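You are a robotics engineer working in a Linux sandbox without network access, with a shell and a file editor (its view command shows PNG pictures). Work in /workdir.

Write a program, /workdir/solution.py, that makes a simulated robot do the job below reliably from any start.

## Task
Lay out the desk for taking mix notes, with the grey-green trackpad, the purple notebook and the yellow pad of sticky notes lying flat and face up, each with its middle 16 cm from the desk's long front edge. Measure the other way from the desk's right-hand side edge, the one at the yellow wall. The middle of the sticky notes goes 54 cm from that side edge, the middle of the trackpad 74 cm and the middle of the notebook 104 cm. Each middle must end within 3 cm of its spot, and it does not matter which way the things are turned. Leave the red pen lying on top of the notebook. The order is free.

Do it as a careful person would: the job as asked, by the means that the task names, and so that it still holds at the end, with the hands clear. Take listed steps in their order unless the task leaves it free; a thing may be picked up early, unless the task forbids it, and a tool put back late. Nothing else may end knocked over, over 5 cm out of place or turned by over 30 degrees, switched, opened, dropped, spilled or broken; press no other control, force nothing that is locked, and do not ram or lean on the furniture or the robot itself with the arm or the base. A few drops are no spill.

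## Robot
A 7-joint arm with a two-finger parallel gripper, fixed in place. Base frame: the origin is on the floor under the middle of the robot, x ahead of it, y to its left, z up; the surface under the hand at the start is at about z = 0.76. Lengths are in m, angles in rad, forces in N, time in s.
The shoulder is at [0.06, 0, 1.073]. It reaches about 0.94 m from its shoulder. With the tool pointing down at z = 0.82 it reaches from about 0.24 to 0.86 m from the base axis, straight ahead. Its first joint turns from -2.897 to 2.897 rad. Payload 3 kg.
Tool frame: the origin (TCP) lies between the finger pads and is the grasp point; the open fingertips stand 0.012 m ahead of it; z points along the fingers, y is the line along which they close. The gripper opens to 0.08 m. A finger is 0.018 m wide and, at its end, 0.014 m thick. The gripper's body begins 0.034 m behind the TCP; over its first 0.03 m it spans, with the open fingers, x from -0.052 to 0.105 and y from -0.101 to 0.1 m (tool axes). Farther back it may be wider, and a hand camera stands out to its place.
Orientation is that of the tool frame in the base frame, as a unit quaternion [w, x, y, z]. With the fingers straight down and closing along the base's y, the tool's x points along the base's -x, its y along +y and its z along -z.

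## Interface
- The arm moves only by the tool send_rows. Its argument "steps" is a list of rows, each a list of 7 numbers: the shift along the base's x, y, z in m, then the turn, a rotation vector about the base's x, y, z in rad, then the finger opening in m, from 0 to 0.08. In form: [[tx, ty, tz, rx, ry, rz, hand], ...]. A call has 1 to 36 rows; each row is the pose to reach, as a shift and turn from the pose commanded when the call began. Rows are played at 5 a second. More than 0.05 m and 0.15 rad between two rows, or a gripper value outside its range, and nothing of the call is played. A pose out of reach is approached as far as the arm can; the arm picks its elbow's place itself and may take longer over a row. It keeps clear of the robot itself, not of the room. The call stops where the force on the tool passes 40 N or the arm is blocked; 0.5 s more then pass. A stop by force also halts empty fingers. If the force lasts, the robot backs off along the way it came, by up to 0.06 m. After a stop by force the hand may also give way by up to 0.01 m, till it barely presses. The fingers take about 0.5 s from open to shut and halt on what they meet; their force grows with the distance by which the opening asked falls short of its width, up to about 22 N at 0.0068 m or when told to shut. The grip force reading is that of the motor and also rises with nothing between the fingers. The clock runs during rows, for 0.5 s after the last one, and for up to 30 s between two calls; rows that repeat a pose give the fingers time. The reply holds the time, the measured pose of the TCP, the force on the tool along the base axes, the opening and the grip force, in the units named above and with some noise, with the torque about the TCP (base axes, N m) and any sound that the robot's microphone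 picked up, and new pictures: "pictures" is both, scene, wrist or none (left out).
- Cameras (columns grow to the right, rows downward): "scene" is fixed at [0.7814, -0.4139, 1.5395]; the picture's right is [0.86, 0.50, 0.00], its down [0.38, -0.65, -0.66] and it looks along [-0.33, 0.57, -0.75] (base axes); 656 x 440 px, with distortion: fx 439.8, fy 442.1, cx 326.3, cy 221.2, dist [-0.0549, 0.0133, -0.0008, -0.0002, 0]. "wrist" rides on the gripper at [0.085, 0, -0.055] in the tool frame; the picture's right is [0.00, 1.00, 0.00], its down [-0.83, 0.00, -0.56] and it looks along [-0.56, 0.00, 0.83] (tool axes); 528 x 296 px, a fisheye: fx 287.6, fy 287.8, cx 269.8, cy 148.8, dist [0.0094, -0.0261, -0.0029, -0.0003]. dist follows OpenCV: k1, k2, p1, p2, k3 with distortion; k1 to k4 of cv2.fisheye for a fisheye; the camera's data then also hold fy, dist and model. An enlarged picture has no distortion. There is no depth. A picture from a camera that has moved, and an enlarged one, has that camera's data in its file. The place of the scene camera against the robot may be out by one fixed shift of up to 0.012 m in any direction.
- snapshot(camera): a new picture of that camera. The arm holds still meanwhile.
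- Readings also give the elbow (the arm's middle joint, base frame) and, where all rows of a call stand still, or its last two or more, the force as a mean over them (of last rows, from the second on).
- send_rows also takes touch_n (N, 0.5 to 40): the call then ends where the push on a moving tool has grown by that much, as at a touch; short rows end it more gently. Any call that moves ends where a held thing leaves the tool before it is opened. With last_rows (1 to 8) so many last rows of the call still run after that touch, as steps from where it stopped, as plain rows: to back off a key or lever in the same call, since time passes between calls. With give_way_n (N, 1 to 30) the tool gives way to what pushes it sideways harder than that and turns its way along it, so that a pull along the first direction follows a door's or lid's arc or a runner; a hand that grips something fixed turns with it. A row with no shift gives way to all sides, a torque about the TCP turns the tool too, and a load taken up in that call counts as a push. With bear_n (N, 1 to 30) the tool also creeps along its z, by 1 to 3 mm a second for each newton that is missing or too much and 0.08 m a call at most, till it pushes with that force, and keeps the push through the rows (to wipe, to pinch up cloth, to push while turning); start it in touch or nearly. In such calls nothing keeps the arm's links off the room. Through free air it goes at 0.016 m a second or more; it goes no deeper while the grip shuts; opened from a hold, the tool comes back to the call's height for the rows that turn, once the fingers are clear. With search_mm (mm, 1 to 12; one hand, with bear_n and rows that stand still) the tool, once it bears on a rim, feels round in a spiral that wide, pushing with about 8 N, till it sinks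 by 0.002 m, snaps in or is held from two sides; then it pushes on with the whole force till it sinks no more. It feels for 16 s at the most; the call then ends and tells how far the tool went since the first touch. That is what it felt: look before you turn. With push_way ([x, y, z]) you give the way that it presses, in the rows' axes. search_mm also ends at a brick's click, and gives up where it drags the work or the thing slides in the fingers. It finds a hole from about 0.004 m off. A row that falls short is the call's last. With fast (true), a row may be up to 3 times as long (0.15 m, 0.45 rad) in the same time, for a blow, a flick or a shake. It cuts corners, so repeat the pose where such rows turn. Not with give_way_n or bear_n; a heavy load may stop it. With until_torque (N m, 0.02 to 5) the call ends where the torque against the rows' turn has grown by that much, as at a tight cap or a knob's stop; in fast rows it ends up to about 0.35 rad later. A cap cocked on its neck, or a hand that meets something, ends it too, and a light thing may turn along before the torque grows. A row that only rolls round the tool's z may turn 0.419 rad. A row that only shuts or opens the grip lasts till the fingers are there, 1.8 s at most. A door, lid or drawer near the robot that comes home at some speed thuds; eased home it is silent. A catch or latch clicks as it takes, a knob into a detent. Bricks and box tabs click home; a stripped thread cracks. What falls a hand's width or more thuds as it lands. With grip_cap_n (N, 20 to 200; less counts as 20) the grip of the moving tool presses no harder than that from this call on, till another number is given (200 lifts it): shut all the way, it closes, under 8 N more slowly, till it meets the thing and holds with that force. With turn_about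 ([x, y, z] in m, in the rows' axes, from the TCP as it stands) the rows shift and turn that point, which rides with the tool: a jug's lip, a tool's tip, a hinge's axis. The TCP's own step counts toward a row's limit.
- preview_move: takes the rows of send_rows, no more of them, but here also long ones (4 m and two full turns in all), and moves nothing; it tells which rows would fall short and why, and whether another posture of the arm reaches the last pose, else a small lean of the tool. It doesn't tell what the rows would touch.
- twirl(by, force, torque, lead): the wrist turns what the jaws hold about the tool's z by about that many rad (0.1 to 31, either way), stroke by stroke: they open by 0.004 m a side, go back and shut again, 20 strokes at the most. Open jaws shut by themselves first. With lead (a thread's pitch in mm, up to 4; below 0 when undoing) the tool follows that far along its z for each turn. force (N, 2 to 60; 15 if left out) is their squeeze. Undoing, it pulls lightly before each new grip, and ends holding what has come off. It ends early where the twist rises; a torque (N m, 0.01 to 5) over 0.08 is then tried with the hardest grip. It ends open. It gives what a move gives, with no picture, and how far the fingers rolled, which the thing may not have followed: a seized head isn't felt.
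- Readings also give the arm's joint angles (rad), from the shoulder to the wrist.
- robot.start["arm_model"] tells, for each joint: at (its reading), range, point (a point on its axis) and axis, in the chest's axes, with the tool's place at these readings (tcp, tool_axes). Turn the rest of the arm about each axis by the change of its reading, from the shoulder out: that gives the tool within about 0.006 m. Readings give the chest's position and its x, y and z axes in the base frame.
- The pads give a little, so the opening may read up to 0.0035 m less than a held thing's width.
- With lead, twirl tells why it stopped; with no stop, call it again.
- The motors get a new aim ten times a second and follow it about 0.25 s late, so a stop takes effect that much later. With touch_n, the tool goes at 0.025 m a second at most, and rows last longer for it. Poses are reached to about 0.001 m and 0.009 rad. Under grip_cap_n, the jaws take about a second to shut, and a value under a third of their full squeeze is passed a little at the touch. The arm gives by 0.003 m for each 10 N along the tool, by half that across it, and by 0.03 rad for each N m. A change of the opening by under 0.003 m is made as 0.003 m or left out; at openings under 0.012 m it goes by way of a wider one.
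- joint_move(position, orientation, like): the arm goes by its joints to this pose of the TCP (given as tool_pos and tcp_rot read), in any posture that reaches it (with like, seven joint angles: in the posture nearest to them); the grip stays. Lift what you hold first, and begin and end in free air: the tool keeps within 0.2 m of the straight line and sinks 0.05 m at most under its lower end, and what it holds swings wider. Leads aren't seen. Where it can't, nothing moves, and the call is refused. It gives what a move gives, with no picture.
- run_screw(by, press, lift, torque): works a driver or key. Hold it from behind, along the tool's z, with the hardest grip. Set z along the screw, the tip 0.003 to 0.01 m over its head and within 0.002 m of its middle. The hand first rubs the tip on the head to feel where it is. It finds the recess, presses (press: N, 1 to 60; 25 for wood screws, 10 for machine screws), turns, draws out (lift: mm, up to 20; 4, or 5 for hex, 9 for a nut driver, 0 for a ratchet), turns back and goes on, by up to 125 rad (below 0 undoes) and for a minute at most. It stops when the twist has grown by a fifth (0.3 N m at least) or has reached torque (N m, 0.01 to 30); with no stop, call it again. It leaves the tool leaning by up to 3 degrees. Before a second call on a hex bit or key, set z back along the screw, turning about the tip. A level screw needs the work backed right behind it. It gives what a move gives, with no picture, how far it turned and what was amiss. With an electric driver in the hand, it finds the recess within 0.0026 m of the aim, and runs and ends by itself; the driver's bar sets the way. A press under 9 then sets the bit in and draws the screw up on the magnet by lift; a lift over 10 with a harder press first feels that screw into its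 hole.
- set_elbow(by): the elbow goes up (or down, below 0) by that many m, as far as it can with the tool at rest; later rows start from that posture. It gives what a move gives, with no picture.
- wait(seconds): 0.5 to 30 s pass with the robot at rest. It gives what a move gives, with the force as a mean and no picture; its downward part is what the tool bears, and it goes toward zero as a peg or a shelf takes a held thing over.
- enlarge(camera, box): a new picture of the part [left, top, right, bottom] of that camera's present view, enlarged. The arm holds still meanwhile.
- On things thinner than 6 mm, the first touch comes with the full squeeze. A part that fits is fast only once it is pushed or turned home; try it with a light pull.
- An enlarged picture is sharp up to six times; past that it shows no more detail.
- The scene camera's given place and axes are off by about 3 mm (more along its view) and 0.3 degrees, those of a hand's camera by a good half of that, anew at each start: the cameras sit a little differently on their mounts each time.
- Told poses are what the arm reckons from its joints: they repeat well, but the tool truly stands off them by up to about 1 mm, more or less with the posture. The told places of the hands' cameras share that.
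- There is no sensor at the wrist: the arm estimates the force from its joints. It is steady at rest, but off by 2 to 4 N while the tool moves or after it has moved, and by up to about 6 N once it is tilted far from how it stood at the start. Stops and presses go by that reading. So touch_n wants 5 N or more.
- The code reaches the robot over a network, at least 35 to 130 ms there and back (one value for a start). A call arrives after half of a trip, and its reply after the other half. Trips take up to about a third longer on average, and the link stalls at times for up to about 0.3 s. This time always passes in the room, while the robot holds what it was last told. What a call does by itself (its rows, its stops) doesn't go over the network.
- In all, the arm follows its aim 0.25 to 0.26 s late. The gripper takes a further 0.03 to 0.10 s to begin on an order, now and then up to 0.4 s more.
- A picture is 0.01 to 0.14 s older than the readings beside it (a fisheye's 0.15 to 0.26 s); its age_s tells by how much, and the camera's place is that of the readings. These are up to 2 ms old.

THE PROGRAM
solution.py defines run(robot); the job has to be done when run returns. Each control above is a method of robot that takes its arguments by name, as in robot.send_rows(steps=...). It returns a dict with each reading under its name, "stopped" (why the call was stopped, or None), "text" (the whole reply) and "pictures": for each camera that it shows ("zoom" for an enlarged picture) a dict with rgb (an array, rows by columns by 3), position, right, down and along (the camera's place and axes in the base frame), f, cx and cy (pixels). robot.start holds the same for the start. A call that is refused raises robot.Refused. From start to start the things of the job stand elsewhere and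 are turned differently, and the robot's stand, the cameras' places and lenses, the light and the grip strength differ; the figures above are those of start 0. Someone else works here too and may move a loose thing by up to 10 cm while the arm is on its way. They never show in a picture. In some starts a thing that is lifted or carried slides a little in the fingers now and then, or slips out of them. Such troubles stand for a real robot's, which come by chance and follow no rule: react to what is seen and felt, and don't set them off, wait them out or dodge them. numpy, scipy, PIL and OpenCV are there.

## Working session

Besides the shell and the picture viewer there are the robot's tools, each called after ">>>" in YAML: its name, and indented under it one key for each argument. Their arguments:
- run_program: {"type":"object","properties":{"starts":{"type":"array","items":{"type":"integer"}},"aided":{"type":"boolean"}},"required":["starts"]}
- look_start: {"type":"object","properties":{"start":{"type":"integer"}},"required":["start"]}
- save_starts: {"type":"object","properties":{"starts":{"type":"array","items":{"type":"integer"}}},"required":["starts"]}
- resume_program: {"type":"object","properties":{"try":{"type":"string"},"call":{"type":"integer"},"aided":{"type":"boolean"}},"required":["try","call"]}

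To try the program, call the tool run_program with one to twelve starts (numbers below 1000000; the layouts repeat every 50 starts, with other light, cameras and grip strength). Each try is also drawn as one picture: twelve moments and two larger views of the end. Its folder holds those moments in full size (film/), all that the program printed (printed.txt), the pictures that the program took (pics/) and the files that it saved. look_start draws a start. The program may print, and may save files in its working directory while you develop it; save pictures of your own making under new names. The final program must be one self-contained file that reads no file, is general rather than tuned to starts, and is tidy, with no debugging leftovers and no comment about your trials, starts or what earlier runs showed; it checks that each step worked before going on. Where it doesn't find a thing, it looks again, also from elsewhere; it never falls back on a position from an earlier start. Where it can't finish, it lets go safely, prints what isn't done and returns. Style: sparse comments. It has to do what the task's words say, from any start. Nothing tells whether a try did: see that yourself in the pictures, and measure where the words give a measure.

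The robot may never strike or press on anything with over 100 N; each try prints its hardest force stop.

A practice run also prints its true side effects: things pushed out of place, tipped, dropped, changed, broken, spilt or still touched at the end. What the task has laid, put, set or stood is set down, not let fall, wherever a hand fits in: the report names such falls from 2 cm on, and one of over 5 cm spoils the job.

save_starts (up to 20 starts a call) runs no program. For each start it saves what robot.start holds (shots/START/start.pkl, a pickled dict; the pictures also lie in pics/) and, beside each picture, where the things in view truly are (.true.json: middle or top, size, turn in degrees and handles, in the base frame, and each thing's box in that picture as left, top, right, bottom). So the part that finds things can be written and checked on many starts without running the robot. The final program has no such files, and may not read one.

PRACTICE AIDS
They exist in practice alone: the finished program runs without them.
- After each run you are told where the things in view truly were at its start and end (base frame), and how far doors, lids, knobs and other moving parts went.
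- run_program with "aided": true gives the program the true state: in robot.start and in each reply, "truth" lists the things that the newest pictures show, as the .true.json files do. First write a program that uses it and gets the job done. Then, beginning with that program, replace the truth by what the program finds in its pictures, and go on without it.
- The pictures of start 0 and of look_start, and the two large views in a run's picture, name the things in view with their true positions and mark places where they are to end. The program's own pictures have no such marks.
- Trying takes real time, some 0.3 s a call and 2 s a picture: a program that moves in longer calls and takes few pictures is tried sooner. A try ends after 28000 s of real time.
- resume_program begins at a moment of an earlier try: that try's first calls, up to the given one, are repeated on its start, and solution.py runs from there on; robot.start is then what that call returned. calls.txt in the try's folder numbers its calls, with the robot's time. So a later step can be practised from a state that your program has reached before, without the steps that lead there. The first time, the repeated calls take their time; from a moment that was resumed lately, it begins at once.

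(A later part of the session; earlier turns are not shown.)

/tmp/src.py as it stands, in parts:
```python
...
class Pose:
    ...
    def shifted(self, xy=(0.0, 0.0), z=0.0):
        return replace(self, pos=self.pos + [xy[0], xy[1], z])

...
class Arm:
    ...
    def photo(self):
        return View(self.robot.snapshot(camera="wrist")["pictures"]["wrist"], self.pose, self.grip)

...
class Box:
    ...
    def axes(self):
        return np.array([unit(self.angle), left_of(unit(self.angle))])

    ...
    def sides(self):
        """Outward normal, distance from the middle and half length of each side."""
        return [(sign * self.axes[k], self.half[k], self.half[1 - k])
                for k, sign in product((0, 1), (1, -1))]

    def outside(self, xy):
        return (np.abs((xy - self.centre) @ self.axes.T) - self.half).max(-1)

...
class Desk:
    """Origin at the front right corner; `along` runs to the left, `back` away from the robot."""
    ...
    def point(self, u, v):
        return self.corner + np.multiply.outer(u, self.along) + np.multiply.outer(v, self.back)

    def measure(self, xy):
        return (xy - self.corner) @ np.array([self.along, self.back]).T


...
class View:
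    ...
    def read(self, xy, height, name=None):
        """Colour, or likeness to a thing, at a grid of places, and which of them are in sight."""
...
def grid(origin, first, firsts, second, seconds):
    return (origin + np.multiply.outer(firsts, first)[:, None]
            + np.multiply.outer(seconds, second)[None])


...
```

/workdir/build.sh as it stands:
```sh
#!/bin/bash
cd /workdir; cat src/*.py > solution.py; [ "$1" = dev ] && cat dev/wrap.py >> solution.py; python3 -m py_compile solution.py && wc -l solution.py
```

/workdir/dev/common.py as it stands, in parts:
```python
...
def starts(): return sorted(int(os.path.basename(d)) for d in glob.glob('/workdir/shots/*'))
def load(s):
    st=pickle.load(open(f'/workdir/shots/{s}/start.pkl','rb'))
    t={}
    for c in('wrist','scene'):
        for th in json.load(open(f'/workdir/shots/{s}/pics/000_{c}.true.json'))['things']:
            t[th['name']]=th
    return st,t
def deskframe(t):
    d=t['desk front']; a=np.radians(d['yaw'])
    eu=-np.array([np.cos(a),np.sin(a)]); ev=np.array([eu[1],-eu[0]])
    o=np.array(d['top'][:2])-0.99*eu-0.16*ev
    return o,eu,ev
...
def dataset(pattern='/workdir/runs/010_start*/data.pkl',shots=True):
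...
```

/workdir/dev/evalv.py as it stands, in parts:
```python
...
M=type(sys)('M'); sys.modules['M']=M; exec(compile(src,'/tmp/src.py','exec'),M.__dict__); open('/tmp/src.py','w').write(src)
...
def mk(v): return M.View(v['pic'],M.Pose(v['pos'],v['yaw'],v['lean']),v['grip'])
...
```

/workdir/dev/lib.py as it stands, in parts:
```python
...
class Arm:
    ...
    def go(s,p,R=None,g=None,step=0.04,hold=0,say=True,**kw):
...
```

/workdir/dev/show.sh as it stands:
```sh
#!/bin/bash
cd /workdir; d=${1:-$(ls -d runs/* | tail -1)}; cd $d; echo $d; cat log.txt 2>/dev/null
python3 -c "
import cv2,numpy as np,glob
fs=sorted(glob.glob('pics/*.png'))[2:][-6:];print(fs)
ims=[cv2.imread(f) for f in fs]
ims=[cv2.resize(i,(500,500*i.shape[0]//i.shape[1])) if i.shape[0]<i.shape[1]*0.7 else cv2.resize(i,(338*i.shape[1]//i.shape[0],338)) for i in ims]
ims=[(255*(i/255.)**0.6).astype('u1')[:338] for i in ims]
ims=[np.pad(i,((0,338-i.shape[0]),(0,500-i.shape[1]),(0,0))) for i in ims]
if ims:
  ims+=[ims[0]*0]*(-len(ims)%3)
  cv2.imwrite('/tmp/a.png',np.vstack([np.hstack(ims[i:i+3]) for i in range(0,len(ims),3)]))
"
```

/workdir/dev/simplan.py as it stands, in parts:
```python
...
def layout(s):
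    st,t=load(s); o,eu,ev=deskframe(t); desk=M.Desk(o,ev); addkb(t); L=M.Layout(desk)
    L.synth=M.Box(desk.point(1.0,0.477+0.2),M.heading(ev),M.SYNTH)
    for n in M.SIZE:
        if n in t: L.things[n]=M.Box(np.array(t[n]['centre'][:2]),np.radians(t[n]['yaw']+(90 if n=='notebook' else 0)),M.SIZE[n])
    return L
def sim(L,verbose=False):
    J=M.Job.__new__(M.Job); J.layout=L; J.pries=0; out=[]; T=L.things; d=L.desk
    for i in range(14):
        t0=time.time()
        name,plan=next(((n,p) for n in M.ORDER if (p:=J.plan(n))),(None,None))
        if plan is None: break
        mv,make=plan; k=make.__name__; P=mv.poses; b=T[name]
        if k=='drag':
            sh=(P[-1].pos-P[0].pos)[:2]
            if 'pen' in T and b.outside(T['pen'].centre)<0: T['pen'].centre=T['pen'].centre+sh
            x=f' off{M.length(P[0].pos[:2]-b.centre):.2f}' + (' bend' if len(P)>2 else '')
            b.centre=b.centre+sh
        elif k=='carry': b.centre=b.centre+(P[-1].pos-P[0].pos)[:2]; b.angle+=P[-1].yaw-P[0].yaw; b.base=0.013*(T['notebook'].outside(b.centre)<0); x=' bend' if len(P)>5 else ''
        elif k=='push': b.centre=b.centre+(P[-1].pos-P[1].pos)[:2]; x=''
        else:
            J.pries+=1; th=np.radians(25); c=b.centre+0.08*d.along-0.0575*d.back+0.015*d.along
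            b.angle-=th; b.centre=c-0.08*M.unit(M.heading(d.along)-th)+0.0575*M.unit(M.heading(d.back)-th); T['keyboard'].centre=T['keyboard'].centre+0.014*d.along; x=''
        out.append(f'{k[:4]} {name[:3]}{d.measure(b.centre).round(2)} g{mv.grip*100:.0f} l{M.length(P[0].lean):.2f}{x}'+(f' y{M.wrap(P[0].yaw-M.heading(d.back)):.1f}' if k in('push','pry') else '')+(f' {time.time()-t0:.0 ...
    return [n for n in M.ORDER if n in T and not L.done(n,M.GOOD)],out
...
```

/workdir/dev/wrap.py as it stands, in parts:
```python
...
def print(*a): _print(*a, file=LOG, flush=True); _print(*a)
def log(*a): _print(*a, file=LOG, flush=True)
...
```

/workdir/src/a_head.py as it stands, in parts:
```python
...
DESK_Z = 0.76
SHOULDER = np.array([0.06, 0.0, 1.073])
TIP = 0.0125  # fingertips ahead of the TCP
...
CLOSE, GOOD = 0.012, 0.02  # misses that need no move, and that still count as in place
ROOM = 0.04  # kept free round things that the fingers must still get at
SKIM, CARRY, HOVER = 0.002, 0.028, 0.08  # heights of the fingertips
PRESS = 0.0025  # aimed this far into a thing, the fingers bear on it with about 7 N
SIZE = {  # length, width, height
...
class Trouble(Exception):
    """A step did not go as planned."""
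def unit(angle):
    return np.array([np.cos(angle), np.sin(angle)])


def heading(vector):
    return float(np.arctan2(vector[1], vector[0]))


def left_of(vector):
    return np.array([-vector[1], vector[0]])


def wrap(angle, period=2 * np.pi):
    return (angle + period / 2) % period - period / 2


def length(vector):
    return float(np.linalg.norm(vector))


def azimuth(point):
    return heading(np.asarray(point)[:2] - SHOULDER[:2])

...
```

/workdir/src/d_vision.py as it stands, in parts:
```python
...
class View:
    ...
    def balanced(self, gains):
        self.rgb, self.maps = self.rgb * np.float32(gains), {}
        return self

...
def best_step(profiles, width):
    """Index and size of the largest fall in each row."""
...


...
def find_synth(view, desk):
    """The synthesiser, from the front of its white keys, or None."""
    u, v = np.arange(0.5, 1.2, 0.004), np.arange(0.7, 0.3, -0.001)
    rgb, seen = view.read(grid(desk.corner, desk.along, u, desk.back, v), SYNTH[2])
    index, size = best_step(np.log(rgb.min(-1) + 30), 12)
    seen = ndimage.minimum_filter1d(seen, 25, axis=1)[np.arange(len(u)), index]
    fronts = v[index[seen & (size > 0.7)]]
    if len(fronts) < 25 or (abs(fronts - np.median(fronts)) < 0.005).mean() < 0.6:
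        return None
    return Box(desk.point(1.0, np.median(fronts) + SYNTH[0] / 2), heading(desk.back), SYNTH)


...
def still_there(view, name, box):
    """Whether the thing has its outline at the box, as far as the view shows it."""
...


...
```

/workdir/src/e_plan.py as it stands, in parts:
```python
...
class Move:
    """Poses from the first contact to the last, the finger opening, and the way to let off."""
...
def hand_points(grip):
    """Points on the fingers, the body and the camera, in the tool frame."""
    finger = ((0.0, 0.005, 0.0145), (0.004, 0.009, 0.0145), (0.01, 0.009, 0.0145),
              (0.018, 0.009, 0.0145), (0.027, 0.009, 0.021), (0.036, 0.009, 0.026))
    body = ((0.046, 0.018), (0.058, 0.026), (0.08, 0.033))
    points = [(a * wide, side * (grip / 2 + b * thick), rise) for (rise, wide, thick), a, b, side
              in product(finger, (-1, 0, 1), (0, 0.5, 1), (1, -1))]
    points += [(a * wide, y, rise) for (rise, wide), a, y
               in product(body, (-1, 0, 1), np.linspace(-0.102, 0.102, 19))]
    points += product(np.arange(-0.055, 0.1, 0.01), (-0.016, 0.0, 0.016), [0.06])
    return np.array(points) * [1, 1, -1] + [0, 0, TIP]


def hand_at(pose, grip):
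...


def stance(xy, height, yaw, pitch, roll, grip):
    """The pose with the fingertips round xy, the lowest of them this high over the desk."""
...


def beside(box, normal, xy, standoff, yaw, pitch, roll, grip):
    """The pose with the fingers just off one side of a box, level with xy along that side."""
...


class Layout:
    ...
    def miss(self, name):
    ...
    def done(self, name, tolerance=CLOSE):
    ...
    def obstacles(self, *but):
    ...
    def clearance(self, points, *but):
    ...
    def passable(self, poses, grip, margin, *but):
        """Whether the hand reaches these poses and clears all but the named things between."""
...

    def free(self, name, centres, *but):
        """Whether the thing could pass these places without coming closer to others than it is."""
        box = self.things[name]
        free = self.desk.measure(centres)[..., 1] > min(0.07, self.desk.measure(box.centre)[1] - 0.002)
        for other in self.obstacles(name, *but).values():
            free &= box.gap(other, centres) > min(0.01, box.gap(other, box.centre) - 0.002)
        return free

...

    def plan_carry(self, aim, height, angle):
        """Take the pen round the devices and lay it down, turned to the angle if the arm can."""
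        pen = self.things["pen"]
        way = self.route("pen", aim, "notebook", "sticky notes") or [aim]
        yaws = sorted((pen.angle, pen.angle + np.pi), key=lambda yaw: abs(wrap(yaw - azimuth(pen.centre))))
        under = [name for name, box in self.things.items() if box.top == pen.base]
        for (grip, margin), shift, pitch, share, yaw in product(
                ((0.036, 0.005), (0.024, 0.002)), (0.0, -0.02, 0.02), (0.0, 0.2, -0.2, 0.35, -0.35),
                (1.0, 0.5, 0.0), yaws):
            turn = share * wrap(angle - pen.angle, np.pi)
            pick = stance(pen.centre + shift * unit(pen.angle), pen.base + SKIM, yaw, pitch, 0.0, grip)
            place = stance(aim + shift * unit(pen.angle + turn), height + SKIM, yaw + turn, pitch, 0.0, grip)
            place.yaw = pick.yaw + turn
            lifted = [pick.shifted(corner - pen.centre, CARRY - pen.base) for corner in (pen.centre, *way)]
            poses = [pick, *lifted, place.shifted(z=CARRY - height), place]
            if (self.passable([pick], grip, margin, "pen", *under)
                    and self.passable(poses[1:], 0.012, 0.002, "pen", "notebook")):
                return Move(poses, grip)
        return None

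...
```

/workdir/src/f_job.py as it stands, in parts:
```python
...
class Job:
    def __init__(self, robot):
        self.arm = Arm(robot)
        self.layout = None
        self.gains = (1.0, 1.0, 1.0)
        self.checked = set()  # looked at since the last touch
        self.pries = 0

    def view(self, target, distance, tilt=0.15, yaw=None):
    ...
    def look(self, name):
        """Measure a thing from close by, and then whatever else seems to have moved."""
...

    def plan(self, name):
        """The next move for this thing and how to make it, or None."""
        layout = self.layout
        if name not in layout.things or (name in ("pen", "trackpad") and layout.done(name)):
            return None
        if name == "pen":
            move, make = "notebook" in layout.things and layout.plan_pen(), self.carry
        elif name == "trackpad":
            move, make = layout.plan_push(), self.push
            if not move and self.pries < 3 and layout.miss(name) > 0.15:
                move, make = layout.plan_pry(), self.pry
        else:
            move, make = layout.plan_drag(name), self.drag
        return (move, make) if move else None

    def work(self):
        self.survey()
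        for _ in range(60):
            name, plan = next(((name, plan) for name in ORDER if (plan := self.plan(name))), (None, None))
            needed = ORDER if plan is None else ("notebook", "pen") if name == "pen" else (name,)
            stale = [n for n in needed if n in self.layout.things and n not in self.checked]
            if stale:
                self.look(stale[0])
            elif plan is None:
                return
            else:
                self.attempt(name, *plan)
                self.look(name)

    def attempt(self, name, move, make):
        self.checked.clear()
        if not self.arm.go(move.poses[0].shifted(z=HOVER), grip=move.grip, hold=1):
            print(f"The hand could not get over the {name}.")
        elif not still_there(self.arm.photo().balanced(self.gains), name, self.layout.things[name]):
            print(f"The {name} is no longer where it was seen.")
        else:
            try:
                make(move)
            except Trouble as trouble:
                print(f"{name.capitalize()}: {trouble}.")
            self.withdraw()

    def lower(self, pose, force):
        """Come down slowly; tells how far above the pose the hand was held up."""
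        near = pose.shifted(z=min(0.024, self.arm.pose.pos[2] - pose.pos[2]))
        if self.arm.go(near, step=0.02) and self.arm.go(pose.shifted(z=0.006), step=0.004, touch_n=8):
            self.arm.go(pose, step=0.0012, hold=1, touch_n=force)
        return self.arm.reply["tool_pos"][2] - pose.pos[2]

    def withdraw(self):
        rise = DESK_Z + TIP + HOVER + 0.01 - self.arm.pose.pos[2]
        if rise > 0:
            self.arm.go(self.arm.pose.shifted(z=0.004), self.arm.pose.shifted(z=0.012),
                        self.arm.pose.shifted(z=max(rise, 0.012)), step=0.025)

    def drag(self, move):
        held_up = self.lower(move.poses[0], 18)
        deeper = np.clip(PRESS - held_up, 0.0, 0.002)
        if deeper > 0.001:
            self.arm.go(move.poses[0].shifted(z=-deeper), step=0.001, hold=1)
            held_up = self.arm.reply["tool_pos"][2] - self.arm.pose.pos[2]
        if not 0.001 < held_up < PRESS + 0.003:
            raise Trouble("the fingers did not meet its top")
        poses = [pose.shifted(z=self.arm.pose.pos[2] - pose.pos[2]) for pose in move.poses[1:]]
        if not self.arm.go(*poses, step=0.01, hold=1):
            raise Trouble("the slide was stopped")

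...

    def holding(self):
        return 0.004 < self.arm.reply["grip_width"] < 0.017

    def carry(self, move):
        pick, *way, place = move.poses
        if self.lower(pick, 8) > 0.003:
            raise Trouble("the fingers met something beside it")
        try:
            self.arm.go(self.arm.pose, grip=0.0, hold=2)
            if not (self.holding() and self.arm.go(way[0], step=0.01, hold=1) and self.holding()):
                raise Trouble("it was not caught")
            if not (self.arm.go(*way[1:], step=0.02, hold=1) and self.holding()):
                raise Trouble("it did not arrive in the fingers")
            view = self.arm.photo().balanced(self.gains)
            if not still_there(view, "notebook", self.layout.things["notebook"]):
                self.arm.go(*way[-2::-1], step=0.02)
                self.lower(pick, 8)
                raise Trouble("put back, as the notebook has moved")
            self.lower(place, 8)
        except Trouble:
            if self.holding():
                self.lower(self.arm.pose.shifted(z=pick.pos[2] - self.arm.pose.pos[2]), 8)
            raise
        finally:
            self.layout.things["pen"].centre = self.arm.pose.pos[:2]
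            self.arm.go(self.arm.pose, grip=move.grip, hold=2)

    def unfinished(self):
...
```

>>> run_program:
  starts: [0]
  aided: true

```text
start 0: the program ran to its end; ended at 59 s after 28 calls; force stops 0; side effects: none; picture: runs/012_start0/film.png
truly, at the start (base frame, m): trackpad middle [0.788, 0.115, 0.765], turned -90.0 degrees; desk front top [0.52, 0.37, 0.76], turned -90.0 degrees; notebook middle [0.562, 0.477, 0.766], turned -90.0 degrees; pen middle [0.642, 0.112, 0.765], turned 131.0 degrees; sticky notes middle [0.601, -0.1, 0.765], turned 154.0 degrees; left arrow key middle [0.737, 0.326, 0.767], slid to -0.0 (shut 0.0, open 0.001); second control key middle [0.736, 0.353, 0.767], slid to -0.0 (shut 0.0, open 0.001); down arrow key middle [0.737, 0.308, 0.767], slid to -0.0 (shut 0.0, open 0.001); right arrow key middle [0.737, 0.29, 0.767], slid to -0.0 (shut 0.0, open 0.001); menu key middle [0.736, 0.378, 0.767], slid to -0.0 (shut 0.0, open 0.001); second alt key middle [0.736, 0.401, 0.767], slid to -0.0 (shut 0.0, open 0.001); keypad zero key middle [0.738, 0.258, 0.767], slid to -0.0 (shut 0.0, open 0.001); keypad full-stop key middle [0.738, 0.231, 0.767], slid to -0.0 (shut 0.0, open 0.001); up arrow key middle [0.755, 0.308, 0.767], slid to -0.0 (shut 0.0, open 0.001); second shift key middle [0.754, 0.365, 0.767], slid to -0.0 (shut 0.0, open 0.001); keypad enter key middle [0.738, 0.212, 0.767], slid to -0.0 (shut 0.0, open 0.001)
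truly, at the end (base frame, m): trackpad middle [0.753, 0.131, 0.765], turned -110.0 degrees; desk front top [0.52, 0.37, 0.76], turned -90.0 degrees; notebook middle [0.562, 0.431, 0.766], turned -90.0 degrees; pen middle [0.638, 0.113, 0.765], turned 124.0 degrees; sticky notes middle [0.601, -0.1, 0.765], turned 154.0 degrees; treble a key middle [0.892, 0.089, 0.817], turned to -0.0 degrees (shut 0.0, open 3.0); treble g key middle [0.892, 0.113, 0.817], turned to -0.0 degrees (shut 0.0, open 3.0); treble b key middle [0.893, 0.065, 0.817], turned to -0.0 degrees (shut 0.0, open 3.0); treble f key middle [0.892, 0.137, 0.817], turned to -0.0 degrees (shut 0.0, open 3.0); treble e key middle [0.893, 0.157, 0.817], turned to -0.0 degrees (shut 0.0, open 3.0); highest c key middle [0.902, 0.044, 0.817], turned to -0.0 degrees (shut 0.0, open 3.0); treble d key middle [0.893, 0.182, 0.817], turned to -0.0 degrees (shut 0.0, open 3.0); trackpad click plate middle [0.751, 0.131, 0.768], slid to -0.0 (shut 0.0, open 0.001); treble g sharp key middle [0.933, 0.102, 0.82], turned to -0.0 degrees (shut 0.0, open 3.0); treble a sharp key middle [0.933, 0.076, 0.82], turned to -0.0 degrees (shut 0.0, open 3.0); treble f sharp key middle [0.933, 0.128, 0.82], turned to -0.0 degrees (shut 0.0, open 3.0)
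truly, parts that move: left arrow key slides from 0 (shut) to 1 (open) mm: -0 at the start, -0 to -0 on the way, -0 at the end; second control key slides from 0 (shut) to 1 (open) mm: -0 at the start, -0 to -0 on the way, -0 at the end; down arrow key slides from 0 (shut) to 1 (open) mm: -0 at the start, -0 to -0 on the way, -0 at the end; right arrow key slides from 0 (shut) to 1 (open) mm: -0 at the start, -0 to -0 on the way, -0 at the end; menu key slides from 0 (shut) to 1 (open) mm: -0 at the start, -0 to -0 on the way, -0 at the end; second alt key slides from 0 (shut) to 1 (open) mm: -0 at the start, -0 to -0 on the way, -0 at the end; keypad zero key slides from 0 (shut) to 1 (open) mm: -0 at the start, -0 to -0 on the way, -0 at the end; keypad full-stop key slides from 0 (shut) to 1 (open) mm: -0 at the start, -0 to -0 on the way, -0 at the end
```

```bash
cd /workdir && dev/show.sh
```

```text
runs/012_start0
cmd [0.562  0.477  0.7905] err [ 0.4 -0.4  0.5] F [-1.16, -2.6, -0.25]   | notebook [0.562, 0.477] -90.0 
depth 0.003
cmd [0.562  0.477  0.7825] err [0.6 0.2 2.9] F [-2.93, -4.94, 6.85]   | notebook [0.562, 0.477] -90.0 
cmd [0.562  0.457  0.7825] err [0.3 1.7 3. ] F [-1.03, 1.6, 7.01]   | notebook [0.562, 0.459] -90.0 
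cmd [0.562  0.427  0.7825] err [0.2 1.6 3. ] F [-0.46, 1.42, 7.1]   | notebook [0.562, 0.438] -90.0 
depth 0.005
cmd [0.562  0.427  0.7805] err [0.2 1.6 4.9] F [-1.55, 0.33, 10.99]   | notebook [0.562, 0.438] -90.0 
cmd [0.562  0.447  0.7805] err [ 1.7 -2.2  4.7] F [-0.72, -9.57, 10.32]   | notebook [0.564, 0.454] -90.0 
cmd [0.562  0.477  0.7805] err [ 1.3 -0.4  4.9] F [-1.7, -5.66, 10.71]   | notebook [0.563, 0.478] -90.0 
depth 0.008
cmd [0.562  0.477  0.7775] err [ 1.3 -0.4  7.8] F [-3.6, -8.03, 16.4]   | notebook [0.563, 0.478] -90.0 
cmd [0.562  0.457  0.7775] err [1.6 2.3 7.8] F [-1.95, 1.02, 11.73]   | notebook [0.563, 0.462] -90.0 
cmd [0.562  0.427  0.7775] err [1.9 2.  7.9] F [-0.07, 0.84, 14.77]   | notebook [0.564, 0.432] -90.0 
cmd [0.7597 0.023  0.7963] err [ 0.2 -0.1 -0.3] F [-1.02, -2.59, 0.76]   | trackpad [0.788, 0.115] -90.0 
cmd [0.7597 0.023  0.7763] err [-0.3  0.  -0.1] F [-2.04, -2.79, 1.19]   | trackpad [0.788, 0.115] -90.0 
cmd [0.7597 0.031  0.7763] err [ 0.2 -1.3  0.3] F [-1.18, -6.13, 1.39]   | trackpad [0.789, 0.118] -90.0 
cmd [0.7497 0.0345 0.7763] err [ 0.6 -0.9  0.4] F [2.55, -5.81, 0.72]   | trackpad [0.783, 0.121] -93.0 
cmd [0.7397 0.038  0.7763] err [ 0.2 -0.9  0.1] F [0.44, -5.91, 0.43]   | trackpad [0.777, 0.124] -95.0 | keypad e [0.735, 0.223]  
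cmd [0.7297 0.0415 0.7763] err [ 0.4 -0.7  0.1] F [1.19, -6.26, 1.48]   | trackpad [0.772, 0.126] -98.0 | keypad e [0.734, 0.227]  
cmd [0.7197 0.045  0.7763] err [-0.2 -0.4  0.4] F [1.36, -5.69, 1.29]   | trackpad [0.767, 0.128] -101.0 | keypad e [0.733, 0.232]  
cmd [0.7097 0.0485 0.7763] err [ 0.3 -0.5  0.1] F [-0.44, -6.57, -0.04]   | trackpad [0.762, 0.13] -104.0 | keypad e [0.733, 0.235]  
cmd [0.6997 0.052  0.7763] err [ 0.1 -0.7  0.1] F [1.45, -5.26, -0.66]   | trackpad [0.758, 0.13] -107.0 | keypad e [0.733, 0.237]  
cmd [0.6897 0.0555 0.7763] err [ 0.  -0.   0.6] F [0.26, -5.53, 0.82]   | trackpad [0.753, 0.131] -110.0 | keypad e [0.732, 0.239]  
cmd [0.6897 0.0525 0.7763] err [0.2 0.1 0.3] F [-1.2, -1.6, 0.4]   | trackpad [0.753, 0.131] -110.0 | keypad e [0.732, 0.239]  
cmd [0.6897 0.0525 0.8763] err [-0.7 -0.  -0.8] F [0.1, -3.9, -0.8]   | trackpad [0.753, 0.131] -110.0 | keypad e [0.732, 0.239]  
cmd [0.78 0.1  0.98] err [ 0.2 -0.1 -0.3] F [-0.6, -2.9, 1.3]   | trackpad [0.753, 0.131] -110.0 
['pics/026_scene.png', 'pics/027_scene.png', 'pics/028_scene.png', 'pics/029_scene.png', 'pics/030_zoom.png', 'pics/033_wrist.png']
```

```bash
cd /workdir/dev && cat > /tmp/m.py <<'E'
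import sys; sys.path.insert(0,'/workdir/dev')
from evalv import *
D=[v for v in dataset('/workdir/runs/01[01]_start*/data.pkl',shots=False) if v['tag']=='gear' or (v['tag']=='survey' and v['i']==4)]
for v in D:
    t=v['truth']; o,eu,ev=deskframe(t); W=mk(v); desk=M.Desk(o,ev)
    vv=np.arange(0.466,0.5,0.002)
    rgb,seen=W.read(M.grid(o,eu,np.arange(0.66,0.8,0.004),ev,vv),0.061)
    print(v['s'],desk.measure(W.eye[:2]).round(2)*100,np.median(rgb.min(-1),0).astype(int))
print((vv*1000).round())
ks={}
for s in starts():
    st,t=load(s); o,eu,ev=deskframe(t)
    for n,k in t.items():
        if n in('treble a key','treble g sharp key','highest c key','keypad enter key','main click button','trackball') and n not in ks: ks[n]=1; print(n,k,(np.array(k['centre'][:2])-o)@np.array([eu,ev]).T*1000)
E
python3 /tmp/m.py
```

```text
0 [80. 28.] [  0   1   1   2   1   6  30  64  94 114 117 117 117 117 118 118 118]
11 [80. 28.] [  2   2   1   1   2  15  44  80 119 135 136 135 135 134 133 133 132]
18 [80. 26.] [  3   4   2   1   4  22  60 106 146 171 174 173 172 172 171 170 170]
20 [80. 24.] [  2   1   0   0   2  15  45  71  97 121 128 127 126 126 126 126 125]
23 [80. 28.] [  2   2   1   1   7  28  72 131 159 159 157 158 158 156 156 155 155]
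6 [80. 24.] [  4   4   3   5  20  53  93 132 165 183 186 186 185 184 185 184 184]
8 [80. 28.] [  2   3   4   3   2   9  31  68 104 132 140 139 138 139 138 137 137]
9 [80. 28.] [  1   1   1   1   1   0   4  25  63  98 120 122 121 121 121 121 120]
0 [79. 29.] [  1   1   2   1   1   5  29  66  99 123 125 125 124 123 122 122 120]
[466. 468. 470. 472. 474. 476. 478. 480. 482. 484. 486. 488. 490. 492. 494. 496. 498.]
keypad enter key {'name': 'keypad enter key', 'centre': [0.738, 0.212, 0.767], 'handles': [[0.738, 0.212, 0.768]], 'moves': 'slides', 'axis': [0.04, 0.0, -1.0], 'now': -0.0, 'shut_open': [0.0, 0.001], 'box': [449, 257, 458, 265]} [832. 378.]
main click button {'name': 'main click button', 'centre': [0.707, -0.017, 0.776], 'handles': [[0.706, -0.015, 0.781]], 'moves': 'slides', 'axis': [0.0, 0.0, -1.0], 'now': -0.0, 'shut_open': [0.0, 0.001], 'box': [269, 113, 297, 126]} [603. 347.]
trackball {'name': 'trackball', 'centre': [0.748, -0.048, 0.776], 'size': [0.122, 0.161, 0.031], 'yaw': -88.0, 'tilt': 0, 'foot_top_z': [0.76, 0.791], 'box': [252, 103, 301, 128]} [572. 388.]
```

```bash
cd /workdir && python3 - <<'E'
v=open('src/d_vision.py').read()
v=v.replace('''    index, size = best_step(np.log(rgb.min(-1) + 30), 12)
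''','''    white = rgb.min(-1)
    index, size = best_step(white / np.percentile(white, 85), 8)
''').replace("fronts = v[index[seen & (size > 0.7)]]","fronts = v[index[seen & (size > 0.45)]]")
open('src/d_vision.py','w').write(v)

p=open('src/e_plan.py').read()
p=p.replace('''    points += product(np.arange(-0.055, 0.1, 0.01), (-0.016, 0.0, 0.016), [0.06])
''','''    camera = ((-0.055, 0.06), (-0.042, 0.06), (-0.03, 0.06), (0.045, 0.07), (0.06, 0.07),
              (0.073, 0.073), (0.085, 0.066), (0.096, 0.059), (0.105, 0.07))
    points += [(x, y, rise) for (x, rise), y in product(camera, (-0.016, 0.0, 0.016))]
''')
a=p.index("    def free(self"); b=p.index("    def plan_carry(")
p=p[:a]+'''    def load(self, name):
        """The thing and whatever rides on it."""
        pen = self.things.get("pen")
        return (name, "pen") if pen and self.things[name].outside(pen.centre) < 0 else (name,)

    def workable(self, name, poses, grip):
        return (self.passable(poses[:1], grip, 0.005, name)
                and self.passable(poses, grip, 0.005, *self.load(name)))

    def free(self, name, centres, *but):
        """Whether the thing could pass these places without closing in on others or the edge."""
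        box = self.things[name]
        free = self.desk.measure(centres)[..., 1] > min(0.07, self.desk.measure(box.centre)[1] - 0.002)
        for other in self.obstacles(*self.load(name), *but).values():
            free &= box.gap(other, centres) > min(0.01, box.gap(other, box.centre) - 0.002)
        return free

    def places(self, round_about):
        steps = np.arange(-0.45, 0.451, 0.01)
        return grid(round_about, self.desk.along, steps,
                    self.desk.back, steps[abs(steps) < 0.205]).reshape(-1, 2)

    def in_line(self, name, point, places, *but):
        shares = np.linspace(0, 1, 30)[:, None, None]
        return self.free(name, point + shares * (places - point), *but).all(0)

    def route(self, name, aim, *but):
        """The shortest free way for the thing with one bend at most, or None."""
        start = self.things[name].centre
        if self.in_line(name, start, aim[None], *but)[0]:
            return [aim]
        bends = self.places(aim)[::2]
        bends = bends[self.in_line(name, start, bends, *but) & self.in_line(name, aim, bends, *but)]
        if not len(bends):
            return None
        return [min(bends, key=lambda bend: length(bend - start) + length(bend - aim)), aim]

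    def way_home(self, name):
        """The way to its spot, or as near as leaves room for the other work; None if it is there."""
        box, goal = self.things[name], self.goal(name)
        places = self.places(goal)
        reach = np.linalg.norm(places - SHOULDER[:2], axis=1)
        places = places[(reach < max(0.75, length(goal - SHOULDER[:2]) + 0.02))
                        & (self.desk.measure(places)[:, 1] > 0.095) & self.free(name, places)]
        for other in {"pen", "trackpad"} & set(self.things) - set(self.load(name)):
            if not self.done(other, GOOD):
                zone = self.things[other]
                zone = replace(zone, size=(0.04, 0.012)) if other == "pen" else zone
                places = places[box.gap(zone, places) > ROOM]
        if not len(places):
            return None
        places = places[np.argsort(np.linalg.norm(places - goal, axis=1))]
        way = self.route(name, places[0]) or list(places[self.in_line(name, box.centre, places)][:1])
        if way and length(way[-1] - box.centre) > (CLOSE if length(way[-1] - goal) < 0.001 else GOOD):
            return way
        return None

    def plan_drag(self, name, way):
        """Two fingertips on the thing's top, as near its middle as the arm reaches."""
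        box = self.things[name]
        shifts = [np.zeros(2), *(corner - box.centre for corner in way)]
        steps = np.arange(-0.09, 0.091, 0.01)
        spots = grid(box.centre, box.axes[0], steps, box.axes[1], steps).reshape(-1, 2)
        spots = spots[(box.outside(spots) < -0.02) & (self.desk.measure(spots)[:, 1] > 0.04)]
        grip = 0.06 if name == "notebook" else 0.02
        options = product(spots, (0.0, 0.2, 0.35, 0.44), (0.0, 0.4, -0.4, 0.8, -0.8, 1.2, -1.2, 1.6))
        for spot, pitch, turn in sorted(options, key=lambda o: length(o[0] - box.centre)
                                        + 0.08 * o[1] + 0.01 * abs(o[2])):
            yaw = azimuth(spot) + turn
            if box.outside(spot + np.outer([1, -1], (grip / 2 + 0.02) * left_of(unit(yaw)))).max() > 0:
                continue
            pose = stance(spot, box.top - PRESS, yaw, pitch, 0.0, grip)
            poses = [pose.shifted(shift) for shift in shifts]
            if self.workable(name, poses, grip):
                return Move(poses, grip)
        return None

    def plan_push(self, name, aim):
        """Fingers behind an edge: spread ones steer best, shut ones fit into a narrow gap."""
        box = self.things[name]
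        to_aim = aim - box.centre
        for grip, slant, longest, aside in ((0.06, 0.3, 0.16, 0.0), (0.03, 0.15, 0.08, 0.0),
                                            (0.0, 0.0, 0.04, 0.0), (0.0, 0.0, 0.025, 0.022)):
            options = []
            for normal, offset, half in box.sides():
                way = unit(heading(-normal)
                           + np.clip(wrap(heading(to_aim) - heading(-normal)), -slant, slant))
                travels = np.arange(0.002, min(to_aim @ way, longest), 0.002)
                travel = 0.002 * self.free(name, box.centre + np.outer(travels, way)).cumprod().sum()
                if travel >= min(0.02, 0.5 * length(to_aim)) and half > grip / 2 + 0.015:
                    options += [(travel, way, normal, box.centre + offset * normal + shift * left_of(normal))
                                for shift in {aside, -aside}]
            for travel, way, normal, xy in sorted(options, key=lambda option: -option[0]):
                yaws = [heading(normal), heading(-normal)] + [heading(self.desk.back)] * (grip == 0)
                rolls = (0.0,) if grip else (0.0, 0.12, -0.12)
                for standoff, pitch, roll, yaw in product((0.008, 0.004), (0.0, 0.2, -0.2, 0.35), rolls, yaws):
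                    pose = beside(box, normal, xy, standoff, yaw, pitch, roll, grip)
                    touch = pose.shifted(-standoff * normal)
                    poses = [pose, touch, touch.shifted(travel * way)]
                    if self.workable(name, poses, grip):
                        return Move(poses, grip, 0.004 * normal)
        return None

    def plan_pry(self):
        """Where no finger fits behind the trackpad, swing one side forward about the other."""
        box = self.things["trackpad"]
        to_goal = unit(heading(self.goal("trackpad") - box.centre))
        options = []
        for normal, offset, half in box.sides():
            ahead = left_of(normal) * np.sign(left_of(normal) @ to_goal)
            if ahead @ to_goal < 0.7:
                continue
            xy = box.centre + offset * normal + (half - 0.032) * ahead
            arc = [2 * offset * (np.sin(turn) * ahead - (1 - np.cos(turn)) * normal)
                   - (0.007 + 0.005 * turn) * normal for turn in np.linspace(0.0, 0.46, 6)]
            for pitch, yaw in product((0.0, -0.1), (heading(-normal), heading(normal))):
                roll = 0.21 * np.sign(-ahead @ left_of(unit(yaw)))
                pose = beside(box, normal, xy, 0.001, yaw, pitch, roll, 0.0)
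                poses = [pose, *(pose.shifted(shift) for shift in arc)]
                if self.passable(poses, 0.0, 0.0, "trackpad"):
                    room = self.clearance(hand_at(pose, 0.0), "trackpad", "ball") + 0.03 * pitch
                    options.append((room, Move(poses, 0.0, 0.004 * normal)))
        return max(options, key=lambda option: option[0])[1] if options else None

'''+p[b:]
open('src/e_plan.py','w').write(p)

j=open('src/f_job.py').read()
a=j.index("    def plan(self, name):"); b=j.index("    def work(self):")
j=j[:a]+'''    def plan(self, name):
        """The next move for this thing and how to make it, or None."""
        layout = self.layout
        if name not in layout.things or (name in ("pen", "trackpad") and layout.done(name)):
            return None
        if name == "pen":
            ways = [(layout.plan_pen, self.carry)] * ("notebook" in layout.things)
        elif name == "trackpad":  # its top is a button, so only its edges are touched
            ways = [(lambda: layout.plan_push(name, layout.goal(name)), self.push)]
            ways += [(layout.plan_pry, self.pry)] * (self.pries < 2 and layout.miss(name) > 0.15)
        else:
            way = layout.way_home(name)
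            ways = [(lambda: layout.plan_drag(name, way), self.drag),
                    (lambda: layout.plan_push(name, way[0]), self.push)] if way else []
            if name in self.slippery:
                ways.reverse()
        return next(((move, make) for planner, make in ways if (move := planner())), None)

'''+j[b:]
j=j.replace('''            else:
                self.attempt(name, *plan)
                self.look(name)
''','''            else:
                self.attempt(name, *plan)
''')
a=j.index("    def attempt(self"); b=j.index("    def lower(self")
j=j[:a]+'''    def attempt(self, name, move, make):
        self.checked.clear()
        before = self.layout.things[name]
        try:
            if not self.arm.go(move.poses[0].shifted(z=HOVER), grip=move.grip, hold=1):
                raise Trouble("the hand could not get over it")
            if not still_there(self.arm.photo().balanced(self.gains), name, before):
                raise Trouble("no longer where it was seen")
            make(name, move)
        except Trouble as trouble:
            print(f"{name.capitalize()}: {trouble}.")
            self.withdraw()
            self.look(name)
            return
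        self.withdraw()
        travel = (move.poses[-1].pos - move.poses[0].pos)[:2]
        for moved in self.layout.load(name):
            box = self.layout.things[moved]
            self.layout.things[moved] = replace(box, centre=box.centre + travel)
        self.look(name)
        if name in self.layout.things and (self.layout.things[name].centre - before.centre) @ travel < 0.6 * travel @ travel:
            self.slippery.add(name)

'''+j[b:]
a=j.index("    def drag(self"); b=j.index("    def holding(self")
j=j[:a]+'''    def drag(self, name, move):
        if not 0.001 < self.lower(move.poses[0], 18) < PRESS + 0.003:
            raise Trouble("the fingers did not meet its top")
        # the fingertips grip little better than the desk, so a heavy thing needs a firm press
        deeper = 0.0035 * ((name == "notebook") + (name in self.slippery))
        poses = [pose.shifted(z=-deeper) for pose in move.poses]
        if not (self.arm.go(poses[0], step=0.002) and self.arm.go(*poses[1:], step=0.01, hold=1)):
            raise Trouble("the slide was stopped")

    def push(self, name, move):
        if self.lower(move.poses[0], 8) > 0.0015:
            raise Trouble("the fingers met something beside it")
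        through = self.arm.go(*move.poses[1:], step=0.005, hold=1, touch_n=18)
        self.arm.go(self.arm.pose.shifted(move.off), hold=1)
        if not through:
            raise Trouble("the push was stopped")

    def pry(self, name, move):
        self.push(name, move)
        self.pries += 1

'''+j[b:]
j=j.replace("def carry(self, move):","def carry(self, name, move):")
j=j.replace('''            raise
        finally:
            self.layout.things["pen"].centre = self.arm.pose.pos[:2]
''','''            self.layout.things[name].centre = self.arm.pose.pos[:2]
            raise
        finally:
''')
j=j.replace("        self.pries = 0\n","        self.slippery = set()  # stayed behind in a move\n        self.pries = 0\n")
j=j.replace('''        rise = DESK_Z + TIP + HOVER + 0.01 - self.arm.pose.pos[2]
        if rise > 0:
            self.arm.go(self.arm.pose.shifted(z=0.004), self.arm.pose.shifted(z=0.012),
                        self.arm.pose.shifted(z=max(rise, 0.012)), step=0.025)
''','''        rise = DESK_Z + TIP + HOVER - self.arm.pose.pos[2]
        if rise > 0.02:
            self.arm.go(*(self.arm.pose.shifted(z=z) for z in (0.004, 0.01, 0.02, rise)), step=0.025)
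''')
open('src/f_job.py','w').write(j)
h=open('src/a_head.py').read().replace("PRESS = 0.0025","PRESS = 0.003"); open('src/a_head.py','w').write(h)
s=open('dev/simplan.py').read().replace("J.pries=0;","J.pries=0; J.slippery=set();").replace("0.477+0.2","0.481+0.2").replace("np.radians(25)","np.radians(21)"); open('dev/simplan.py','w').write(s)
E
./build.sh dev; cd dev; python3 simplan.py 0 2 4 10
```

```text
1049 solution.py
0   drag not[1.04 0.16] g6 l0.00 off0.00; carr pen[1.04 0.16] g4 l0.00; drag sti[0.54 0.16] g2 l0.00 off0.00; pry tra[0.73 0.4 ] g0 l0.21 y1.6; push tra[0.75 0.36] g0 l0.35 y0.0; push tra[0.76 0.2 ] g6 l0.35 y-0.4; push tra[0.73 0.18] g6 l0.00 y1.2; push tra[0.74 0.16] g6 l0.00 y-0.4
2   drag not[1.12 0.16] g6 l0.35 off0.00; carr pen[1.12 0.16] g4 l0.00; drag not[1.04 0.16] g6 l0.00 off0.00; drag sti[0.54 0.16] g2 l0.00 off0.00; pry tra[0.73 0.4 ] g0 l0.21 y1.6; push tra[0.75 0.36] g0 l0.35 y0.0; push tra[0.76 0.2 ] g6 l0.35 y-0.4; push tra[0.73 0.18] g6 l0.00 y1.2; push tra[0.74 0.16] g6 l0.00 y-0.4
4   drag not[1.17 0.15] g6 l0.00 off0.00; carr pen[1.17 0.15] g4 l0.00; drag not[1.07 0.16] g6 l0.00 off0.00; drag sti[0.54 0.16] g2 l0.00 off0.00; push tra[0.72 0.22] g6 l0.00 y1.6; drag not[1.04 0.16] g6 l0.00 off0.00; push tra[0.74 0.16] g6 l0.00 y0.0
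10   carr pen[0.91 0.08] g4 l0.00; drag not[1.04 0.16] g6 l0.44 off0.03; carr pen[1.04 0.16] g4 l0.00; drag sti[0.54 0.16] g2 l0.00 off0.00; pry tra[0.73 0.4 ] g0 l0.21 y1.6; push tra[0.75 0.36] g0 l0.35 y0.0; push tra[0.76 0.2 ] g6 l0.35 y-0.4; push tra[0.73 0.18] g6 l0.00 y1.2; push tra[0.74 0.16] g6 l0.00 y-0.4
```

>>> run_program:
  starts: [0]
  aided: true

```text
start 0: the program ran to its end; ended at 170 s after 104 calls; force stops 0; side effects: none; picture: runs/013_start0/film.png
truly, at the start (base frame, m): trackpad middle [0.788, 0.115, 0.765], turned -90.0 degrees; desk front top [0.52, 0.37, 0.76], turned -90.0 degrees; notebook middle [0.562, 0.477, 0.766], turned -90.0 degrees; pen middle [0.642, 0.112, 0.765], turned 131.0 degrees; sticky notes middle [0.601, -0.1, 0.765], turned 154.0 degrees; left arrow key middle [0.737, 0.326, 0.767], slid to -0.0 (shut 0.0, open 0.001); second control key middle [0.736, 0.353, 0.767], slid to -0.0 (shut 0.0, open 0.001); down arrow key middle [0.737, 0.308, 0.767], slid to -0.0 (shut 0.0, open 0.001); right arrow key middle [0.737, 0.29, 0.767], slid to -0.0 (shut 0.0, open 0.001); menu key middle [0.736, 0.378, 0.767], slid to -0.0 (shut 0.0, open 0.001); second alt key middle [0.736, 0.401, 0.767], slid to -0.0 (shut 0.0, open 0.001); keypad zero key middle [0.738, 0.258, 0.767], slid to -0.0 (shut 0.0, open 0.001); keypad full-stop key middle [0.738, 0.231, 0.767], slid to -0.0 (shut 0.0, open 0.001); up arrow key middle [0.755, 0.308, 0.767], slid to -0.0 (shut 0.0, open 0.001); second shift key middle [0.754, 0.365, 0.767], slid to -0.0 (shut 0.0, open 0.001); keypad enter key middle [0.738, 0.212, 0.767], slid to -0.0 (shut 0.0, open 0.001)
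truly, at the end (base frame, m): trackpad middle [0.77, 0.129, 0.765], turned -104.0 degrees; desk front top [0.52, 0.37, 0.76], turned -90.0 degrees; notebook middle [0.521, 0.429, 0.766], turned -90.0 degrees; pen middle [0.525, 0.425, 0.778], turned -179.0 degrees; sticky notes middle [0.524, -0.076, 0.765], turned 154.0 degrees; menu click button middle [0.71, -0.079, 0.776], slid to -0.0 (shut 0.0, open 0.001); main click button middle [0.707, -0.017, 0.776], slid to -0.0 (shut 0.0, open 0.001); trackball ball middle [0.753, -0.045, 0.795], turned -90.0 degrees; trackball middle [0.748, -0.048, 0.776], turned -88.0 degrees; cassette middle [0.56, -0.34, 0.766], turned -102.0 degrees; cassette middle [0.44, -0.33, 0.766], turned -83.0 degrees; trackpad click plate middle [0.768, 0.129, 0.768], slid to -0.0 (shut 0.0, open 0.001); backup drive middle [0.7, -0.375, 0.765], turned -82.0 degrees; treble b key middle [0.893, 0.065, 0.817], turned to -0.0 degrees (shut 0.0, open 3.0); highest c key middle [0.902, 0.044, 0.817], turned to -0.0 degrees (shut 0.0, open 3.0); keypad enter key middle [0.737, 0.234, 0.767], slid to -0.0 (shut 0.0, open 0.001)
truly, parts that move: left arrow key slides from 0 (shut) to 1 (open) mm: -0 at the start, -0 to -0 on the way, -0 at the end; second control key slides from 0 (shut) to 1 (open) mm: -0 at the start, -0 to -0 on the way, -0 at the end; down arrow key slides from 0 (shut) to 1 (open) mm: -0 at the start, -0 to -0 on the way, -0 at the end; right arrow key slides from 0 (shut) to 1 (open) mm: -0 at the start, -0 to -0 on the way, -0 at the end; menu key slides from 0 (shut) to 1 (open) mm: -0 at the start, -0 to -0 on the way, -0 at the end; second alt key slides from 0 (shut) to 1 (open) mm: -0 at the start, -0 to -0 on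 the way, -0 at the end; keypad zero key slides from 0 (shut) to 1 (open) mm: -0 at the start, -0 to -0 on the way, -0 at the end; keypad full-stop key slides from 0 (shut) to 1 (open) mm: -0 at the start, -0 to -0 on the way, -0 at the end
Not in place: trackpad.
```

```bash
cd /workdir && cat $(ls -d runs/* | tail -1)/log.txt | tail -n +7
```

```text
desk [ 0.358 -0.617] [ 1.    -0.005] err [array([3., 1.]), array([3., 3.])] synth 0.475 views 5
  spot notebook v5 [1.089 0.201] -89 s0.95 err [-5.  3.] 1
drag notebook t23 [1.089 0.201]->[1.04 0.16] g0.06 lean0.00 yaw0.76
   lower 2.9 F[-2.5, -2.9, 6.4] w0.0598
  spot notebook v7 [1.041 0.16 ] -89 s0.93 err [-5.  2.] 1
  spot pen v8 [0.73  0.277] 42 s1.25 err [ 0. -3.] 0
carry pen t40 [0.73  0.277]->[1.041 0.16 ] g0.036 lean0.00 yaw-0.85
   lower -0.2 F[-0.9, -3.7, 1.8] w0.0365
   lower -0.3 F[0.2, -2.7, 2.2] w0.0088
  spot pen v11 FAILED 0.14
  spot pen v12 FAILED 0.07
  spot pen v13 FAILED 0.14
  spot pen v14 FAILED 0.12
  spot pen v15 FAILED 0.55
  spot pen v15 FAILED 0.55
  spot pen v16 [1.039 0.162] -89 s1.31 err [-3. -1.] 0
  spot keyboard v17 [1.026 0.421] 1 s0.97 
  spot sticky notes v18 [0.516 0.238] -26 s1.31 err [-2. -2.] -1
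drag sticky notes t88 [0.516 0.238]->[0.54 0.16] g0.02 lean0.00 yaw-0.18
   lower 2.7 F[-2.9, -3.3, 8.9] w0.0196
  spot sticky notes v20 [0.54  0.161] -26 s1.28 err [-1. -3.] -1
  spot keyboard v21 [1.026 0.42 ] 1 s1.01 
  spot trackpad v22 [0.732 0.425] -0 s0.76 err [-1. -1.] -0
pry trackpad t108 [0.643 0.397]->[0.668 0.326] g0.0 lean0.21 yaw1.57
   lower -0.2 F[-0.1, -3.4, 2.2] w0.0
  spot trackpad v24 [0.74  0.417] -6 s0.75 err [-0. -0.] -0
  spot trackpad v25 [0.739 0.417] -6 s0.76 err [-1. -0.] -1
  spot trackpad v26 [0.74  0.416] -7 s0.74 err [-1. -2.] -1
pry trackpad t133 [0.654 0.377]->[0.688 0.309] g0.0 lean0.21 yaw1.45
   lower -0.3 F[0.4, -2.6, 3.6] w0.0
  spot trackpad v28 [0.747 0.407] -14 s0.71 err [-1. -2.] 0
  spot trackpad v29 [0.746 0.407] -14 s0.76 err [-2. -1.] 0
  spot trackpad v30 [0.747 0.406] -14 s0.73 err [-1. -2.] -0
  spot keyboard v31 [1.047 0.423] -0 s0.95 
  spot notebook v32 [1.042 0.16 ] -89 s0.93 err [-4.  2.] 0
  spot pen v33 [1.04  0.162] -89 s1.33 err [-2. -1.] -0
  spot sticky notes v34 [0.54  0.162] -26 s1.29 err [-1. -2.] -0
Not in place: trackpad.
```

```bash
cd /workdir && python3 - <<'E'
v=open('src/d_vision.py').read()
v=v.replace("desk.back, v), SYNTH[2])","desk.back, v), SYNTH[2] - 0.008)")
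open('src/d_vision.py','w').write(v)
p=open('src/e_plan.py').read()
p=p.replace('''        return (name, "pen") if pen and self.things[name].outside(pen.centre) < 0 else (name,)''','''        return {name, "pen"} if pen and self.things[name].outside(pen.centre) < 0 else {name}''')
p=p.replace("set(self.load(name)):","self.load(name):")
p=p.replace('''        for grip, slant, longest, aside in ((0.06, 0.3, 0.16, 0.0), (0.03, 0.15, 0.08, 0.0),
                                            (0.0, 0.0, 0.04, 0.0), (0.0, 0.0, 0.025, 0.022)):''','''        for grip, slant, longest, aside in ((0.06, 0.3, 0.16, 0.0), (0.03, 0.15, 0.08, 0.0),
                                            (0.0, 0.0, 0.04, 0.0), (0.0, 0.0, 0.03, 0.02),
                                            (0.0, 0.0, 0.024, 0.04), (0.0, 0.0, 0.024, 0.058)):''')
p=p.replace("half > grip / 2 + 0.015:","half > grip / 2 + aside + 0.015:")
p=p.replace("rolls = (0.0,) if grip else (0.0, 0.12, -0.12)","rolls = (0.0,) if grip else (0.0, 0.1, -0.1, 0.18, -0.18)")
a=p.index("            arc = [2"); b=p.index("            for pitch, yaw in product((0.0, -0.1)")
p=p[:a]+p[b:]
p=p.replace('''                poses = [pose, *(pose.shifted(shift) for shift in arc)]
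''','''                pressed = pose.shifted(-0.006 * normal)
                poses = [pose, pressed, pressed.shifted(0.075 * (ahead - 0.35 * normal))]
''')
open('src/e_plan.py','w').write(p)
j=open('src/f_job.py').read()
j=j.replace("def push(self, name, move):","def push(self, name, move, step=0.005):").replace("self.arm.go(*move.poses[1:], step=0.005, hold=1, touch_n=18)","self.arm.go(*move.poses[1:], step=step, hold=1, touch_n=18)").replace("        self.push(name, move)\n","        self.push(name, move, step=0.002)\n")
open('src/f_job.py','w').write(j)
E
cat > /tmp/m.py <<'E'
import sys; sys.path.insert(0,'/workdir/dev')
from simplan import *
D=[v for v in dataset('/workdir/runs/01[013]_start*/data.pkl',shots=False) if v['tag']=='gear' or (v['tag']=='survey' and v['i']==4)]
for v in D:
    t=v['truth']; o,eu,ev=deskframe(t); W=mk(v); desk=M.Desk(o,ev); print(round(desk.measure(M.find_synth(W,desk).centre)[1]-0.2,4),end=' ')
print()
for s in (0,2):
 for th,c,k in ((7,(0.741,0.417),0.011),(11,(0.748,0.407),0.02),(14,(0.747,0.407),0.021),(17,(0.75,0.398),0.025),(20,(0.751,0.393),0.027),(25,(0.756,0.402),0.03)):
    L=layout(s); T=L.things; d=L.desk; del T['pen']; T['trackpad'].centre=d.point(*c); T['trackpad'].angle-=np.radians(th); T['keyboard'].centre+=k*d.along; T['sticky notes'].centre=L.goal('sticky notes')
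    t0=time.time(); m=L.plan_push('trackpad',L.goal('trackpad')); print(s,th,m and (d.measure(m.poses[0].pos[:2]),m.grip,m.poses[0].lean,round(m.poses[0].yaw-M.heading(d.back),2)),round(time.time()-t0,1))
E
python3 /tmp/m.py; ./build.sh dev
```

```text
0.483 0.483 0.482 0.482 0.48 0.481 0.483 0.485 0.482 0.482 
0 7 None 0.9
0 11 None 1.7
0 14 None 1.0
0 17 (array([0.708, 0.462]), 0.0, array([0.35, 0.  ]), 0.0) 0.5
0 20 (array([0.724, 0.462]), 0.0, array([0.35, 0.  ]), 0.0) 0.2
0 25 None 0.7
2 7 None 0.6
2 11 None 1.2
2 14 None 0.7
2 17 (array([0.708, 0.462]), 0.0, array([0.35, 0.  ]), 0.0) 0.4
2 20 (array([0.724, 0.462]), 0.0, array([0.35, 0.  ]), 0.0) 0.2
2 25 None 0.5
1049 solution.py
```

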